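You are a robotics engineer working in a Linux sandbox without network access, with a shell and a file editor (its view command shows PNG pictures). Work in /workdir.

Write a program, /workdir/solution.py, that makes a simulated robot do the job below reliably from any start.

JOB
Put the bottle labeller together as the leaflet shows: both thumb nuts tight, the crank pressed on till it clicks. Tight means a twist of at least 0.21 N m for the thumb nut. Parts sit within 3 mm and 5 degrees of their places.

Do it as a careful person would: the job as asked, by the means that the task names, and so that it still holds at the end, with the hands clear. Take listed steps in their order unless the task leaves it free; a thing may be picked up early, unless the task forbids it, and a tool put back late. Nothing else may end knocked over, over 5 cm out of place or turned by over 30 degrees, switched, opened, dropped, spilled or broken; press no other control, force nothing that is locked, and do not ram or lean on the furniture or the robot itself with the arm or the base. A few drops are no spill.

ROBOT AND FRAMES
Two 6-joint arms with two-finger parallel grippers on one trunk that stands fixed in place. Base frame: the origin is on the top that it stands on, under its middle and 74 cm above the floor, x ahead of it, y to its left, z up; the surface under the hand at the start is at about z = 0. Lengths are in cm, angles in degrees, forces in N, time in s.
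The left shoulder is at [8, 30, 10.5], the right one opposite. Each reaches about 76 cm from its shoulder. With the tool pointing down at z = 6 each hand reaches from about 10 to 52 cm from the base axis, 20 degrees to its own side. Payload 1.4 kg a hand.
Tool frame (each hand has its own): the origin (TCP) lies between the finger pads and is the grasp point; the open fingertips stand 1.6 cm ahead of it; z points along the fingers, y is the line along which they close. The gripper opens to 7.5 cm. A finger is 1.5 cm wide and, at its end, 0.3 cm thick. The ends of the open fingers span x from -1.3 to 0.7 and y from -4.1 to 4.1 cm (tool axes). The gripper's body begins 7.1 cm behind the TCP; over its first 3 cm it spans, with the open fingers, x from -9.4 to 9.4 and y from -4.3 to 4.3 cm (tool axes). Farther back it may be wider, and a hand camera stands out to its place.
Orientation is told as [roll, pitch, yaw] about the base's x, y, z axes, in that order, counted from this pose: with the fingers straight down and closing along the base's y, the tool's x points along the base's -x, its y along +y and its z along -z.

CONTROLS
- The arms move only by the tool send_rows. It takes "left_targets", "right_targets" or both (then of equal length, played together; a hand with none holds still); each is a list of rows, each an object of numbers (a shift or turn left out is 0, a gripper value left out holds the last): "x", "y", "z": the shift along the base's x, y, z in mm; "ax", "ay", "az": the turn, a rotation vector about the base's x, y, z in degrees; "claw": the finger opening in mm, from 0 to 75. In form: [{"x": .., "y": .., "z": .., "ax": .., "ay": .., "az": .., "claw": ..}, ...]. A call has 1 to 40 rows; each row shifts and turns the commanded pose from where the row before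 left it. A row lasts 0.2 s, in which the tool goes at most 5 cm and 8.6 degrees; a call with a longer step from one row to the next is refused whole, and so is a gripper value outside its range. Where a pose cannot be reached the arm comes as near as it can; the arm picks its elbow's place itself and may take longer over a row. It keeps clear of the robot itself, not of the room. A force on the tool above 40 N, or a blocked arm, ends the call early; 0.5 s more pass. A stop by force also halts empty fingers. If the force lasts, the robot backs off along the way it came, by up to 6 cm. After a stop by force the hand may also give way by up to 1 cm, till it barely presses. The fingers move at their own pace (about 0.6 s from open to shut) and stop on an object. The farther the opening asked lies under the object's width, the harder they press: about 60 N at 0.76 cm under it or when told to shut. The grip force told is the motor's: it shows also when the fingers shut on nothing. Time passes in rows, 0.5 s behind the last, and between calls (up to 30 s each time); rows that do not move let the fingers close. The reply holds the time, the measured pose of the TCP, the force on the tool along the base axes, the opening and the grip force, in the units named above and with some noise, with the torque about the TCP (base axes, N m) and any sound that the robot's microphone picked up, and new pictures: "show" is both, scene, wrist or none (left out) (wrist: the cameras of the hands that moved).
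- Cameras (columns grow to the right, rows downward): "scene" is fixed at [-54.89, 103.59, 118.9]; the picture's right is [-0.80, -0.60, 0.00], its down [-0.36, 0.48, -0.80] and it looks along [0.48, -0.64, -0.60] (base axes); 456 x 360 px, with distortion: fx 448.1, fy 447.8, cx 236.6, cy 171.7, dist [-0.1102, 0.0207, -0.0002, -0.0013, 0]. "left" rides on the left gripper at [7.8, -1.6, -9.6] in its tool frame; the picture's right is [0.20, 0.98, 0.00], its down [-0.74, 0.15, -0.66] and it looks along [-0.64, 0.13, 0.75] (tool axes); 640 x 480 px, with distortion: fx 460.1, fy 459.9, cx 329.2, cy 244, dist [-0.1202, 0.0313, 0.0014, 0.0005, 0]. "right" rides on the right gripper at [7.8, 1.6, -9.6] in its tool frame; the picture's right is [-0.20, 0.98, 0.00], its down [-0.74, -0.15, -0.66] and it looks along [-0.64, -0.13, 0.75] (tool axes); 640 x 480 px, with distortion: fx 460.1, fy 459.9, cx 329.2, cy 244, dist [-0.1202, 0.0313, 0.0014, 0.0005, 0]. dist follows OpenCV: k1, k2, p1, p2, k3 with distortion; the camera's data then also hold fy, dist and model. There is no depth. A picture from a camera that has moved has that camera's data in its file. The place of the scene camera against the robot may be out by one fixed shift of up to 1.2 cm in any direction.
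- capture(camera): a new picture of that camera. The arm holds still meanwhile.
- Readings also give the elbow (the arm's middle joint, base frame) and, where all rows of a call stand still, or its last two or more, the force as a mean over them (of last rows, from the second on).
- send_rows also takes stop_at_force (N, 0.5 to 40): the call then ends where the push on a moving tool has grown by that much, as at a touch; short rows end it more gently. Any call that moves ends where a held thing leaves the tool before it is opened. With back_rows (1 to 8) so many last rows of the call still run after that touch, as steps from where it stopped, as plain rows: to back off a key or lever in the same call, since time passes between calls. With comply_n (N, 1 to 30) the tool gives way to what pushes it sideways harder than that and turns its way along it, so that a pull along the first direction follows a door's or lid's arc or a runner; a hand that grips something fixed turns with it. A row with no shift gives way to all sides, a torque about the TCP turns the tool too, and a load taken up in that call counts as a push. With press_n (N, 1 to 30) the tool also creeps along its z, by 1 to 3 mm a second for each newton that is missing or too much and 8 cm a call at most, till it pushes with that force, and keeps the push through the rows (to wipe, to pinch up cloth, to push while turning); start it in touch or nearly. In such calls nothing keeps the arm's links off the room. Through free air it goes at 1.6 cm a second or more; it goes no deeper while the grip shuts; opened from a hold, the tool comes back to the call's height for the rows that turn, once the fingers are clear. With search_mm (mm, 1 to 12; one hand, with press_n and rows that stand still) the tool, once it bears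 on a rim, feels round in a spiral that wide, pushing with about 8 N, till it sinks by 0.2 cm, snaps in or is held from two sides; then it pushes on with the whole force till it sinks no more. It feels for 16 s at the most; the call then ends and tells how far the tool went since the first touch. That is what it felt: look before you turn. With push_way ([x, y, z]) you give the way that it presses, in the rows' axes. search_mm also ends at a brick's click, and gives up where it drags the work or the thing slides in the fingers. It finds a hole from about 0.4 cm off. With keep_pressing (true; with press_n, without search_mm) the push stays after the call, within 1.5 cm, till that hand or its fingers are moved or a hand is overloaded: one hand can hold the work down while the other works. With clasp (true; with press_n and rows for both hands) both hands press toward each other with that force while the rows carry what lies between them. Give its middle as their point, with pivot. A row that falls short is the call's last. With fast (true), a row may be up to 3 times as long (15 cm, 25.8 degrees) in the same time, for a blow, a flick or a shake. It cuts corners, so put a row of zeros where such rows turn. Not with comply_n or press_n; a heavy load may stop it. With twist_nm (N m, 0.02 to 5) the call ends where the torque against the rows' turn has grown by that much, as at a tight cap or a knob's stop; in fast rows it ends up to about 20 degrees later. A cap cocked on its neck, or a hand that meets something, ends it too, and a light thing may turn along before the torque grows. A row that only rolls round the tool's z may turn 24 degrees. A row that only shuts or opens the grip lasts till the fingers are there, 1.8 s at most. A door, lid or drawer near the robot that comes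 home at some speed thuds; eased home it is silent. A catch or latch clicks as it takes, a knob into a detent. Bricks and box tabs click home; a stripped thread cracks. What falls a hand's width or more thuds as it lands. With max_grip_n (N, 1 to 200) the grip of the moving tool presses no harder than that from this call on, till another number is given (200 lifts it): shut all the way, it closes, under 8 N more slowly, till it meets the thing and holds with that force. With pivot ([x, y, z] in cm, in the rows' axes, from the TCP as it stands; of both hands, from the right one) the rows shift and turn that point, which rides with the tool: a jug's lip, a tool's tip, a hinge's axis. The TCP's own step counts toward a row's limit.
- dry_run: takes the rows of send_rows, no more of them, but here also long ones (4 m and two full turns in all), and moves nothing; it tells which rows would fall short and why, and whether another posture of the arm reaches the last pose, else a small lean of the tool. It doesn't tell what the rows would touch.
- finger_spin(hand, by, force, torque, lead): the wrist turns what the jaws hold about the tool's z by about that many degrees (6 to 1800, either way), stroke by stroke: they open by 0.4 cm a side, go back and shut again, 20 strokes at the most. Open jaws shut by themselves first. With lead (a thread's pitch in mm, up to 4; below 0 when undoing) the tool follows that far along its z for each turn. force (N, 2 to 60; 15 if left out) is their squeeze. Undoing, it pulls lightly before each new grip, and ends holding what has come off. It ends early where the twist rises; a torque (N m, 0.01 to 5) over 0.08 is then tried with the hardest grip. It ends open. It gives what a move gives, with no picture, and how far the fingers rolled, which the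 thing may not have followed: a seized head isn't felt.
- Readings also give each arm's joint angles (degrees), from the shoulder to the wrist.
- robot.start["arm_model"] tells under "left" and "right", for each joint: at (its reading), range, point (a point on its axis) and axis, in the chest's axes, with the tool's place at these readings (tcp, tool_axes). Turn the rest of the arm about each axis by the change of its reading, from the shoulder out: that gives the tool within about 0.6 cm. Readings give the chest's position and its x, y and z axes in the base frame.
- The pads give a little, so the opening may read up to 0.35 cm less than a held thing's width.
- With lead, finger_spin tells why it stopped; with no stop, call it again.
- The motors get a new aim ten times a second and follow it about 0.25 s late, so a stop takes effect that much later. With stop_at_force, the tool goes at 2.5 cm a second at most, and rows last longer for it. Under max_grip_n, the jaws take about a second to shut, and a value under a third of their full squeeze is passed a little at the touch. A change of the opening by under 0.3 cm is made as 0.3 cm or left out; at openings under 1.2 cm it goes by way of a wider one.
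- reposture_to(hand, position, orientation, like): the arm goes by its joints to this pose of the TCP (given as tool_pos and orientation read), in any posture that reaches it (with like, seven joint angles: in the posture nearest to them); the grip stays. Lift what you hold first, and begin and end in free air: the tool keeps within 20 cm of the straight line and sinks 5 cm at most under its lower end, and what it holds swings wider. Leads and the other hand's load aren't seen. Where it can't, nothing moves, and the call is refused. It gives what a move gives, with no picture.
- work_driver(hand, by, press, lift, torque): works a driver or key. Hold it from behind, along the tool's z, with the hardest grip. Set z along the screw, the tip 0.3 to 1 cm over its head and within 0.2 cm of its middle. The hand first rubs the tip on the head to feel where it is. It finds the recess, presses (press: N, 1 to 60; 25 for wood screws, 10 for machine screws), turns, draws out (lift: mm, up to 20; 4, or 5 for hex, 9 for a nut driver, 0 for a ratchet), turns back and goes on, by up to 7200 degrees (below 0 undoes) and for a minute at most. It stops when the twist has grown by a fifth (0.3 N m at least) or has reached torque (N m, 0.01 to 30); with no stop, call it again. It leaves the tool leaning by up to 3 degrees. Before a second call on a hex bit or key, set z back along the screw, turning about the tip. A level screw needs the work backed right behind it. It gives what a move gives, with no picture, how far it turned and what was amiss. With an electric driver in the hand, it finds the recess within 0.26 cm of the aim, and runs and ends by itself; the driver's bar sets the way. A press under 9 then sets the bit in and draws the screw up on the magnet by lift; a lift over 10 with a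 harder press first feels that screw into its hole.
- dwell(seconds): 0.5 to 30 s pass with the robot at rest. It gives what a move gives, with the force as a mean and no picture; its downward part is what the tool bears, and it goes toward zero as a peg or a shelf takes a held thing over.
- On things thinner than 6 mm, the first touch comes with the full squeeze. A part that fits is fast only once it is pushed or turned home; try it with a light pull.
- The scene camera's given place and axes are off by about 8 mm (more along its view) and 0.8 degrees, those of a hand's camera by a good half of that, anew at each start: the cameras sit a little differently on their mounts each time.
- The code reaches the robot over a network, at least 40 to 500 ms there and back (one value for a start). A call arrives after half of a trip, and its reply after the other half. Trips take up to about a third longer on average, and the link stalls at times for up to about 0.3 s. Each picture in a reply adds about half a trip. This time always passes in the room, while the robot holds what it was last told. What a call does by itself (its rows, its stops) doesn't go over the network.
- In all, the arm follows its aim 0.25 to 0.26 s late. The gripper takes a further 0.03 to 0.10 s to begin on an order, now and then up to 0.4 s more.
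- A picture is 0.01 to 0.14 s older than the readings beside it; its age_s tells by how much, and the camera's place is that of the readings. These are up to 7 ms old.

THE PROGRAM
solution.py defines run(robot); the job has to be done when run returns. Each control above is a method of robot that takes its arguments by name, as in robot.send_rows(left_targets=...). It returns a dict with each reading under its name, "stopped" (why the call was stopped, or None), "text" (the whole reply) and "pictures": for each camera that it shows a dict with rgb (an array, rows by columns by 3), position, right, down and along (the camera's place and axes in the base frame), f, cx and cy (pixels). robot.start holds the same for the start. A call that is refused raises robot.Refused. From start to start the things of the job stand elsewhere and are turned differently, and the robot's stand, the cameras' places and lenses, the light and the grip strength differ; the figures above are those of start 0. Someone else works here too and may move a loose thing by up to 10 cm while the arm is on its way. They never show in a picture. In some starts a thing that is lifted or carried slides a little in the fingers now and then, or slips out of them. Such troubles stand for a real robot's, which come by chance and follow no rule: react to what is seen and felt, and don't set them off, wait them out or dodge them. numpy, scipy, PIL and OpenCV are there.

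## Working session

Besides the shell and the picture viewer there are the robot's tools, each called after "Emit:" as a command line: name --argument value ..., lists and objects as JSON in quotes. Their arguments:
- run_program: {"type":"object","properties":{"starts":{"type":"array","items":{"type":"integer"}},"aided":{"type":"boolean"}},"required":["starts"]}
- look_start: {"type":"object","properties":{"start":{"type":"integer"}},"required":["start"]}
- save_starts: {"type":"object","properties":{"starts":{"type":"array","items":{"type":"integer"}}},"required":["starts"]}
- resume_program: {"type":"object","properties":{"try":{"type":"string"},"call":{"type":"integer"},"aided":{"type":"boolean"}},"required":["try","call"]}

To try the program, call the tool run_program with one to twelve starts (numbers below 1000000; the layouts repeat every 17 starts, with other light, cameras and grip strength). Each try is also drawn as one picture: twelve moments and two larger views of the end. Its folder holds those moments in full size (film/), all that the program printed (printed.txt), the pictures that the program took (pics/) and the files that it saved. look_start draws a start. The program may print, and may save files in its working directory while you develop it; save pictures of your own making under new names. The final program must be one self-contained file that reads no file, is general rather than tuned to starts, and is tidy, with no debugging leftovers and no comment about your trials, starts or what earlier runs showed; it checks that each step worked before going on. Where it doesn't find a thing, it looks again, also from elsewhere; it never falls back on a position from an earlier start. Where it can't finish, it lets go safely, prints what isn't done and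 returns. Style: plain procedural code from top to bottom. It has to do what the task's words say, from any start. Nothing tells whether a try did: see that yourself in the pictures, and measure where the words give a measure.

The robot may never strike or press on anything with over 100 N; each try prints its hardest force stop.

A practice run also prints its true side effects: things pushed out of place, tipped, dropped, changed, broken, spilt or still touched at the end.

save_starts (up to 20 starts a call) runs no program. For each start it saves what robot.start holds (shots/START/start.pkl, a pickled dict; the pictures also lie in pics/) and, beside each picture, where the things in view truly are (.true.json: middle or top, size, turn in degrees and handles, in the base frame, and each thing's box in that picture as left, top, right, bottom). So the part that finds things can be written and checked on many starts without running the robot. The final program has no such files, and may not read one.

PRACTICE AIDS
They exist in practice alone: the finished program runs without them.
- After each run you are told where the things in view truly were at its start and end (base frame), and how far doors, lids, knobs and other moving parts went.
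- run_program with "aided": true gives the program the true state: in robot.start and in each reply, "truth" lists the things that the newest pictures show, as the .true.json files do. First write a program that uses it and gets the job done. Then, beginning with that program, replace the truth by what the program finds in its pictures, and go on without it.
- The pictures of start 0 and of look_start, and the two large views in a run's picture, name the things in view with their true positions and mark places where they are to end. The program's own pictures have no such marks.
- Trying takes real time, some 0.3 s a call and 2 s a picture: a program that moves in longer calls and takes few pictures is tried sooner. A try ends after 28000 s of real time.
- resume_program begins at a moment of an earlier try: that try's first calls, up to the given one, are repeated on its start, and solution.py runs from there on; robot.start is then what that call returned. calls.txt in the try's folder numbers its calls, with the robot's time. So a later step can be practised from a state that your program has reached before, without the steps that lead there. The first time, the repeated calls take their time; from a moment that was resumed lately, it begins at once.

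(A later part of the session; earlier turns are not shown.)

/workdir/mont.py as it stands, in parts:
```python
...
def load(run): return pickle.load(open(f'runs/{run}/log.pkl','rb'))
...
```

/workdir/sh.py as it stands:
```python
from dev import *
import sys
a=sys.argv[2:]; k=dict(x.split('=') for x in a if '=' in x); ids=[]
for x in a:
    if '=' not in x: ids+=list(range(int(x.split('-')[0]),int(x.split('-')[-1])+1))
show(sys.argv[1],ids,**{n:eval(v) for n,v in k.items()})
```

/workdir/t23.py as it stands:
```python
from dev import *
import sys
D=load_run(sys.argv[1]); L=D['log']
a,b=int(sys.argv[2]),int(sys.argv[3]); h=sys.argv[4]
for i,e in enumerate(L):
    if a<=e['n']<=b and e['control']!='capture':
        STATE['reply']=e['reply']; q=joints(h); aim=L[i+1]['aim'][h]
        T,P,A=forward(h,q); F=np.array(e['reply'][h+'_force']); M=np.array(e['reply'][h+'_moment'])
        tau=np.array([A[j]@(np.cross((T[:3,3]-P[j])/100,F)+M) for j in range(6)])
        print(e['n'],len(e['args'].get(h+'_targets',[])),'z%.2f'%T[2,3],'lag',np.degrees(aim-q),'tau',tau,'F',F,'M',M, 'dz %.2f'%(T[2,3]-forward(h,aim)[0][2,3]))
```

```bash
cd /workdir && tail -40 runs/010_start14/printed.txt | cut -c1-300; python sh.py 010_start14 76 77 84 85 86 cols=3 s=1 plain=True; python t23.py 010_start14 405 420 right;  python t23.py 010_start14 460 491 right
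```

```text
the reel plate did not go onto its place
the reel plate did not go onto its place
the thumb nut 1 did not go onto its place
the right hand cannot reach that far
in mount
    return insert(name, target)
  File "solution.py", line 1463, in insert
    screw(name, hand, goal)
    ~~~~~^^^^^^^^^^^^^^^^^^
  File "solution.py", line 1421, in screw
    correct(hand, np.r_[0, 0, 0, 0, 0, -np.radians(1.5)], np.zeros(3))
    ~~~~~~~^^^^^^^^^^^^^^^^^^^^^^^^^^^^^^^^^^^^^^^^^^^^^^^^^^^^^^^^^^^
  File "solution.py", line 452, in correct
    slide(hand, nudged(aimed(hand), x, apply(aimed(hand), point)), pace)
    ~~~~~^^^^^^^^^^^^^^^^^^^^^^^^^^^^^^^^^^^^^^^^^^^^^^^^^^^^^^^^^^^^^^^
  File "solution.py", line 440, in slide
    raise Trouble('the %s hand cannot reach that far' % hand)
<run_path>.Trouble: the right hand cannot reach that far

During handling of the above exception, another exception occurred:

Traceback (most recent call last):
  File "solution.py", line 1554, in run
    try: _run(_Robot(robot))
         ~~~~^^^^^^^^^^^^^^^
  File "solution.py", line 1515, in run
    recover()
    ~~~~~~~^^
  File "solution.py", line 1498, in recover
    set_down(next(g for g in grasps if g['hand'] == hand and g['grip'] is load['grip']))
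    ~~~~~~~~^^^^^^^^^^^^^^^^^^^^^^^^^^^^^^^^^^^^^^^^^^^^^^^^^^^^^^^^^^^^^^^^^^^^^^^^^^^^
  File "solution.py", line 1356, in set_down
    travel(hand, solve(hand, shift(z=2.5) @ grasp['tool'])[0])
    ~~~~~~^^^^^^^^^^^^^^^^^^^^^^^^^^^^^^^^^^^^^^^^^^^^^^^^^^^^
  File "solution.py", line 424, in travel
    raise Trouble('the %s hand was stopped on its way' % hand)
<run_path>.Trouble: the right hand was stopped on its way

real 436 s, 491 calls, 87 pics
405 1 z12.14 lag [ 0.55 -0.35  0.88 -0.74 -0.59  0.63] tau [-0.38  0.11 -0.28 -0.34  0.21  0.06] F [ 1.7  0.  -0.2] M [-0.06 -0.02  0.01] dz 0.13
406 1 z11.79 lag [ 0.47 -0.78  0.57 -0.4  -0.41  0.33] tau [-0.07 -0.03 -0.55 -0.49  0.02  0.08] F [1.8 1.1 0.2] M [-0.04 -0.01  0.01] dz -0.26
408 1 z11.79 lag [ 0.21 -1.2   1.3  -1.15 -0.6   0.17] tau [-0.03  0.1  -0.3  -0.35  0.04  0.03] F [ 1.3  0.8 -0.2] M [-0.04 -0.01  0.03] dz -0.22
409 1 z11.63 lag [ 0.34 -1.11  0.87 -0.7  -0.41  0.21] tau [-0.19 -0.1  -0.64 -0.53  0.06  0.09] F [2.1 0.9 0.4] M [-0.04  0.    0.01] dz -0.33
410 1 z11.56 lag [ 0.33 -1.22  0.97 -0.74 -0.44  0.17] tau [-0.01 -0.16 -0.83 -0.66 -0.09  0.12] F [2.3 1.7 0.6] M [-0.01  0.02  0.  ] dz -0.35
411 2 z11.25 lag [ 0.19 -1.06  0.91 -0.4  -0.35  0.1 ] tau [-0.27  0.1  -0.91 -0.91  0.07  0.13] F [ 3.6  1.7 -0.1] M [-0.03  0.02  0.04] dz -0.26
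412 2 z11.04 lag [ 0.28 -1.05  1.34 -0.93 -0.32  0.19] tau [-0.08 -0.5  -0.91 -0.52  0.01  0.09] F [1.8 1.1 1.5] M [-0.09 -0.03  0.  ] dz -0.07
413 2 z11.03 lag [ 0.22 -0.85  1.72 -1.32 -0.37  0.12] tau [-0.3  -1.72 -2.08 -0.64 -0.22  0.14] F [3.  1.2 5.6] M [-0.12  0.22  0.02] dz 0.22
415 1 z11.03 lag [ 0.26 -0.72  1.16 -0.77 -0.3   0.15] tau [ 0.08 -0.65 -0.81 -0.21 -0.21  0.06] F [1.  1.  2.3] M [-0.05  0.16  0.01] dz 0.05
416 12 z11.04 lag [ 0.29 -0.43  0.77 -0.36 -0.27  0.26] tau [-0.08 -0.36 -0.97 -0.71 -0.01  0.09] F [2.3 1.4 0.9] M [-0.02 -0.07  0.02] dz 0.06
417 12 z11.02 lag [ 0.3  -0.34  0.57 -0.14 -0.19  0.36] tau [ 0.21  0.05  0.04 -0.06  0.03 -0.07] F [-0.3  0.3 -0.4] M [-0.02 -0.12  0.05] dz 0.04
418 12 z11.03 lag [ 0.38 -0.48  0.74 -0.32  0.06  0.44] tau [-0.31 -0.35 -0.66 -0.39  0.06  0.11] F [1.6 0.3 1. ] M [-0.02 -0.01 -0.04] dz 0.05
419 12 z11.04 lag [ 0.27 -0.52  0.8  -0.42  0.18  0.53] tau [-0.3  -0.86 -1.39 -0.71 -0.02  0.1 ] F [2.8 1.  2.6] M [-0.05  0.03  0.04] dz 0.06
420 4 z12.57 lag [ 0.36 -0.65 -0.03  0.02  0.11  0.46] tau [ 0.2   0.48  0.75  0.38 -0.01 -0.05] F [-1.5 -0.4 -1.5] M [ 0.03  0.   -0.02] dz -0.41
460 1 z12.06 lag [ 0.38 -0.26  0.89 -0.66 -0.01  0.62] tau [-0.15 -0.08 -0.33 -0.26  0.04  0.04] F [1.1 0.3 0.3] M [-0.01  0.01  0.01] dz 0.24
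462 1 z12.05 lag [ 0.41 -0.35  1.09 -0.87  0.08  0.67] tau [0.02 0.1  0.11 0.01 0.   0.02] F [-0.2  0.  -0.4] M [ 0.02 -0.03 -0.03] dz 0.27
463 1 z11.93 lag [ 0.5  -0.47  1.27 -1.03  0.16  0.79] tau [ 0.02 -0.12 -0.37 -0.27 -0.05  0.04] F [0.9 0.7 0.4] M [0.   0.01 0.01] dz 0.28
464 1 z11.56 lag [ 0.56 -0.53  0.92 -0.8  -0.06  0.28] tau [-0.15 -0.39 -0.88 -0.55 -0.02  0.11] F [2.1 1.1 1.3] M [-0.04  0.03 -0.01] dz 0.07
465 1 z11.43 lag [ 0.55 -0.74  1.03 -0.84 -0.13  0.4 ] tau [ 0.29  0.01  0.03  0.03 -0.17  0.03] F [-0.5  0.7  0. ] M [ 0.02  0.02 -0.04] dz -0.01
466 2 z11.25 lag [ 0.59 -0.69  1.44 -1.09 -0.08  0.43] tau [ 0.15 -0.26 -0.15  0.08 -0.11  0.05] F [-0.4  0.4  0.9] M [-0.05  0.04 -0.06] dz 0.21
467 2 z10.77 lag [ 0.6  -0.6   1.11 -0.88  0.14  0.44] tau [-0.26 -0.46 -0.54 -0.2   0.03  0.06] F [ 0.9 -0.1  1.3] M [ 0.    0.   -0.02] dz 0.13
468 2 z10.74 lag [ 0.5  -0.59  1.93 -1.72  0.14  0.44] tau [-0.31 -1.42 -1.71 -0.58 -0.09  0.13] F [2.5 0.9 4.4] M [-0.1   0.1  -0.01] dz 0.50
469 1 z10.72 lag [ 0.49 -0.25  2.08 -1.9   0.15  0.41] tau [-0.21 -1.65 -1.86 -0.49 -0.18  0.14] F [2.3 1.1 5.3] M [-0.15  0.18 -0.02] dz 0.78
470 3 z10.74 lag [ 0.49 -0.29  0.75 -0.52  0.15  0.41] tau [-0.23  0.27  0.09  0.02  0.06  0.03] F [ 0.8 -0.2 -0.3] M [-0.04  0.16  0.01] dz 0.17
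471 2 z10.76 lag [ 0.16 -0.33  0.89 -0.64  0.33  0.7 ] tau [-0.21 -0.59 -0.59 -0.16 -0.03  0.02] F [ 0.7 -0.2  1.7] M [0.03 0.03 0.01] dz 0.22
472 3 z10.75 lag [ 0.21 -0.4   0.95 -0.73  0.37  0.66] tau [-0.01  0.07 -0.06 -0.1   0.01 -0.  ] F [ 0.4  0.2 -0.2] M [0.   0.   0.02] dz 0.21
473 30 z10.50 lag [ 0.45 -0.63  0.8  -0.56  0.32  0.34] tau [ 0.06 -0.01 -0.6  -0.57  0.03 -0.1 ] F [1.8 1.5 0. ] M [-0.01 -0.02  0.01] dz -0.05
474 1 z10.49 lag [ 0.58 -1.01  1.19 -0.8   0.29  0.41] tau [ 0.08 -0.02 -0.67 -0.61  0.02 -0.12] F [2.  1.7 0.1] M [-0.02  0.01  0.02] dz -0.11
475 1 z10.51 lag [ 0.73 -1.3   1.5  -0.97  0.39  0.59] tau [ 0.09 -0.5  -0.78 -0.41  0.01 -0.08] F [1.1 1.1 1.4] M [0.02 0.02 0.01] dz -0.14
477 5 z10.52 lag [ 0.61 -0.62  0.55 -0.08  0.23  0.57] tau [-0.15  0.12 -0.01 -0.08  0.05 -0.05] F [ 0.7 -0.1 -0.3] M [0.01 0.03 0.04] dz -0.13
478 31 z10.58 lag [ 0.32 -0.59  0.89 -0.45  1.02  1.26] tau [ 0.36 -0.33 -0.92 -0.71 -0.15  0.  ] F [1.7 2.2 0.7] M [-0.01 -0.1   0.08] dz 0.12
479 3 z10.52 lag [ 0.37 -0.55  0.78 -0.42  0.59  0.61] tau [ 0.26 -0.56 -0.88 -0.45 -0.22  0.04] F [1.1 1.6 1.6] M [0.   0.01 0.02] dz 0.06
480 30 z10.43 lag [ 0.35 -0.92  1.19 -0.65  0.09  0.04] tau [ 0.25 -0.25 -0.85 -0.64 -0.08 -0.08] F [1.6 2.1 0.7] M [ 0.02  0.02 -0.03] dz -0.04
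481 1 z10.46 lag [ 0.59 -1.05  1.38 -1.    0.24  0.09] tau [ 0.05 -0.06 -0.32 -0.28 -0.03 -0.01] F [0.7 0.8 0.1] M [ 0.03 -0.01 -0.03] dz -0.04
482 1 z10.47 lag [ 0.57 -0.84  1.11 -0.79  0.19  0.09] tau [-0.21 -0.22 -0.56 -0.39  0.1  -0.05] F [1.6 0.5 0.6] M [0.03 0.02 0.  ] dz -0.03
484 5 z10.49 lag [ 0.73 -0.75  1.02 -0.53  0.33  0.44] tau [ 0.08  0.34 -0.4  -0.62 -0.04 -0.12] F [ 2.   1.7 -1. ] M [0.02 0.   0.02] dz -0.01
485 31 z10.53 lag [0. 0. 0. 0. 0. 0.] tau [-0.32 -0.08  0.03  0.    0.18  0.01] F [ 0.  -1.  -0.1] M [ 0.03 -0.12 -0.02] dz 0.00
486 5 z10.52 lag [ 0.04 -0.02  0.    0.01  0.    0.04] tau [ 0.1  -0.01  0.12  0.06  0.06 -0.02] F [-0.6 -0.1 -0.2] M [-0.03 -0.11 -0.01] dz -0.01
487 1 z10.53 lag [ 0.01 -0.23  0.3  -0.16  0.01  0.82] tau [ 0.   -0.53 -0.6  -0.29 -0.03 -0.03] F [0.6 0.3 1.2] M [ 0.03 -0.1   0.05] dz -0.00
488 1 z10.53 lag [ 0.04 -0.42  0.56 -0.37  0.04  1.05] tau [-0.11 -0.67 -0.62 -0.26  0.1  -0.03] F [ 0.4 -0.2  1.4] M [-0.01 -0.2   0.04] dz -0.01
489 1 z10.54 lag [ 0.04 -0.37  0.49 -0.42  0.15  0.46] tau [-0.11 -1.08 -1.36 -0.6   0.06  0.04] F [1.8 0.9 2.9] M [-0.13 -0.13  0.03] dz 0.00
490 1 z10.54 lag [ 0.27 -0.24  0.28 -0.07  0.22  1.47] tau [ 0.16  0.1  -0.29 -0.27 -0.01  0.  ] F [1.1 1.2 0. ] M [-0.11  0.05  0.05] dz -0.00Traceback (most recent call last):
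  File "/workdir/t23.py", line 7, in <module>
    STATE['reply']=e['reply']; q=joints(h); aim=L[i+1]['aim'][h]
                                                ~^^^^^
IndexError: list index out of range
```

View /workdir/pics/m.png

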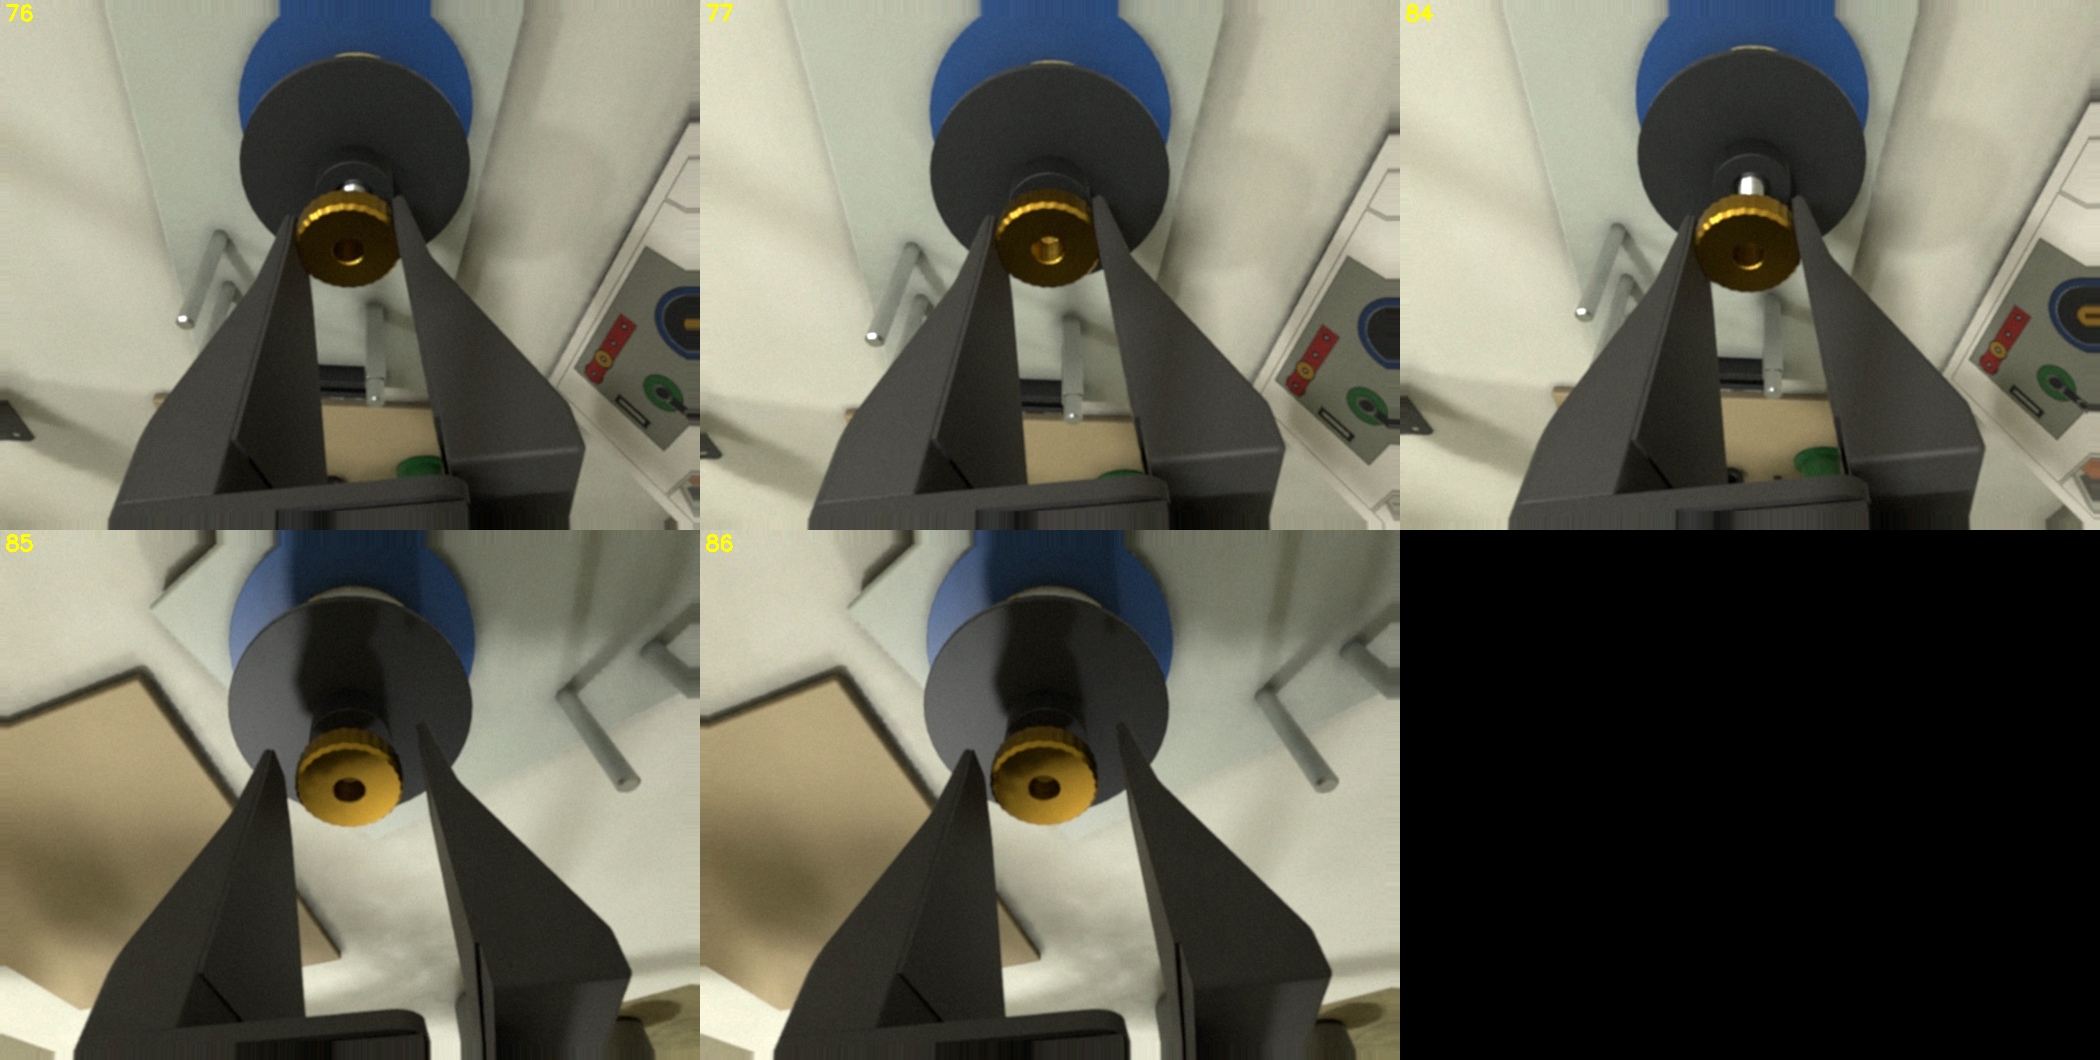

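```bash
cd /workdir && cat > t24.py <<'E'
import pickle,glob,numpy as np
np.set_printoptions(precision=2,suppress=True,linewidth=200)
for f in sorted(glob.glob('runs/*/log.pkl')+glob.glob('runs/*/dev.pkl')):
    try:
        L=pickle.load(open(f,'rb'))
        R=[e['reply'] for e in L['log'] if e['control']!='capture'][:50] if isinstance(L,dict) else [e.get('read',e) for e in L]
        for h in('left','right'):
            F=np.array([r[h+'_force']+r[h+'_moment'] for r in R if h+'_force' in r]); print(f,h,len(F),'sd',F.std(0),'max',np.abs(F).max(0))
    except Exception as e: print(f,repr(e))
E
python t24.py; python - <<'E'
import pickle
D=pickle.load(open('/workdir/runs/010_start14/dev.pkl','rb'))
print(D['log'][298]['reply']['text']); print(D['log'][484]['reply']['text'])
E
```

```text
runs/003_start0/log.pkl left 9 sd [0.54 0.32 0.39 0.02 0.01 0.02] max [1.   0.5  0.7  0.02 0.02 0.04]
runs/003_start0/log.pkl right 9 sd [1.24 1.15 0.94 0.02 0.02 0.03] max [1.7  1.8  1.5  0.03 0.04 0.05]
runs/004_start0/log.pkl left 68 sd [0.64 0.55 0.46 0.02 0.02 0.02] max [1.9  1.7  1.2  0.06 0.07 0.05]
runs/004_start0/log.pkl right 68 sd [1.31 0.76 0.7  0.02 0.02 0.03] max [3.4  2.4  1.9  0.08 0.06 0.06]
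runs/005_start0/log.pkl left 36 sd [0.44 0.43 0.43 0.02 0.02 0.02] max [1.2  1.4  1.   0.04 0.04 0.04]
runs/005_start0/log.pkl right 36 sd [1.02 0.64 0.73 0.03 0.02 0.02] max [1.9  1.4  2.1  0.07 0.05 0.05]
runs/005_start15/log.pkl left 36 sd [0.42 0.44 0.45 0.02 0.02 0.03] max [1.   1.1  1.1  0.05 0.04 0.06]
runs/005_start15/log.pkl right 36 sd [1.17 0.8  0.86 0.03 0.03 0.03] max [2.6  2.   2.   0.06 0.07 0.06]
runs/005_start5/log.pkl left 36 sd [0.46 0.48 0.47 0.02 0.02 0.02] max [1.   1.1  1.1  0.04 0.05 0.05]
runs/005_start5/log.pkl right 36 sd [1.06 0.71 0.72 0.02 0.03 0.02] max [2.   1.7  1.5  0.06 0.07 0.06]
runs/005_start9/log.pkl left 36 sd [0.51 0.47 0.46 0.02 0.02 0.02] max [1.   1.3  0.8  0.06 0.05 0.06]
runs/005_start9/log.pkl right 36 sd [1.18 0.79 0.82 0.03 0.03 0.02] max [2.2  2.1  1.6  0.05 0.05 0.06]
runs/007_start14/log.pkl left 1 sd [0. 0. 0. 0. 0. 0.] max [1.   0.1  0.3  0.02 0.02 0.01]
runs/007_start14/log.pkl right 1 sd [0. 0. 0. 0. 0. 0.] max [0.1  0.   0.1  0.02 0.01 0.01]
runs/007_start8/log.pkl left 1 sd [0. 0. 0. 0. 0. 0.] max [0.3  0.3  0.5  0.05 0.02 0.01]
runs/007_start8/log.pkl right 1 sd [0. 0. 0. 0. 0. 0.] max [0.2  0.1  0.5  0.01 0.03 0.  ]
runs/008_start14/log.pkl left 97 sd [1.06 0.7  0.68 0.03 0.03 0.03] max [3.1  2.3  2.   0.08 0.08 0.07]
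runs/008_start14/log.pkl right 97 sd [1.1  0.91 0.73 0.03 0.02 0.02] max [2.9  3.8  2.1  0.08 0.07 0.06]
runs/008_start16/log.pkl left 97 sd [0.88 0.78 0.71 0.02 0.02 0.02] max [2.7  2.7  2.4  0.06 0.06 0.05]
runs/008_start16/log.pkl right 97 sd [1.12 0.79 0.78 0.02 0.03 0.02] max [3.7  2.   2.1  0.06 0.08 0.06]
runs/008_start9/log.pkl left 97 sd [0.96 0.67 0.68 0.02 0.02 0.02] max [3.5  2.3  1.6  0.06 0.07 0.06]
runs/008_start9/log.pkl right 97 sd [1.02 0.82 0.74 0.03 0.03 0.03] max [3.8  2.3  2.2  0.07 0.06 0.07]
runs/009_start14/dev.pkl left 50 sd [1.37 0.68 0.83 0.03 0.03 0.02] max [3.6  2.4  2.2  0.06 0.07 0.06]
runs/009_start14/dev.pkl right 50 sd [0.74 0.73 0.97 0.03 0.02 0.02] max [2.2  2.9  2.1  0.09 0.06 0.06]
runs/010_start14/dev.pkl left 50 sd [1.16 0.77 0.99 0.03 0.02 0.02] max [3.3  1.8  2.9  0.1  0.07 0.08]
runs/010_start14/dev.pkl right 50 sd [0.73 0.7  0.81 0.02 0.02 0.02] max [1.9  1.8  2.3  0.08 0.05 0.04]
time_s: 523.6
left_tool_pos: [36.82, -6.2, 5.09]
left_orientation: [-2.7, -23.9, -43.1]
left_force: [0.7, -0.4, 3.2]
left_moment: [0.04, -0.04, 0.02]
left_gripper_width: 5.71
left_finger_force: 16.2
left_joint angles: [49.0, 34.1, 0.0, 77.8, 44.1, 89.7, 5.4]
left_elbow: [17.01, 17.29, 32.4]
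right_tool_pos: [28.55, -39.05, 26.84]
right_orientation: [0.1, -31.9, -22.0]
right_force: [-0.2, -0.9, -0.7]
right_moment: [0.07, 0.01, -0.04]
right_gripper_width: 5.49
right_finger_force: 0.1
right_joint angles: [-21.9, -17.1, 0.0, 87.6, 77.6, 89.9, 0.1]
right_elbow: [0.7, -27.8, 35.7]
left joints allow a turn about the tool's z of: [120.0, -110.0]
chest position: [0.01, -0.01, 10.51]
chest axes: [[1.0, 0.0, 0.0], [0.0, 1.0, 0.0], [0.0, 0.0, 1.0]]
time_s: 833.3
left_tool_pos: [25.56, 43.6, 26.86]
left_orientation: [-0.2, -31.7, 35.3]
left_force: [-0.1, 0.4, 0.1]
left_moment: [-0.04, 0.02, 0.01]
left_gripper_width: 4.75
left_finger_force: 0.0
left_joint angles: [-34.8, -17.8, 0.0, 87.9, 78.2, 90.1, 0.4]
left_elbow: [0.99, 26.49, 35.59]
right_tool_pos: [36.27, -7.16, 10.53]
right_orientation: [0.5, 3.2, -82.6]
right_force: [0.0, -1.0, -0.1]
right_moment: [0.03, -0.12, -0.02]
right_gripper_width: 2.86
right_finger_force: 16.5
right_joint angles: [29.7, 17.8, 0.0, 89.1, 71.5, 87.2, 112.3]
right_elbow: [14.68, -25.03, 35.58]
right joints allow a turn about the tool's z of: [0.0, -240.0]
chest position: [0.01, -0.01, 10.51]
chest axes: [[1.0, 0.0, 0.0], [0.0, 1.0, 0.0], [0.0, 0.0, 1.0]]
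stopped in row 31 (right hand): the torque grew by the amount asked; the commanded pose is now the measured one
```

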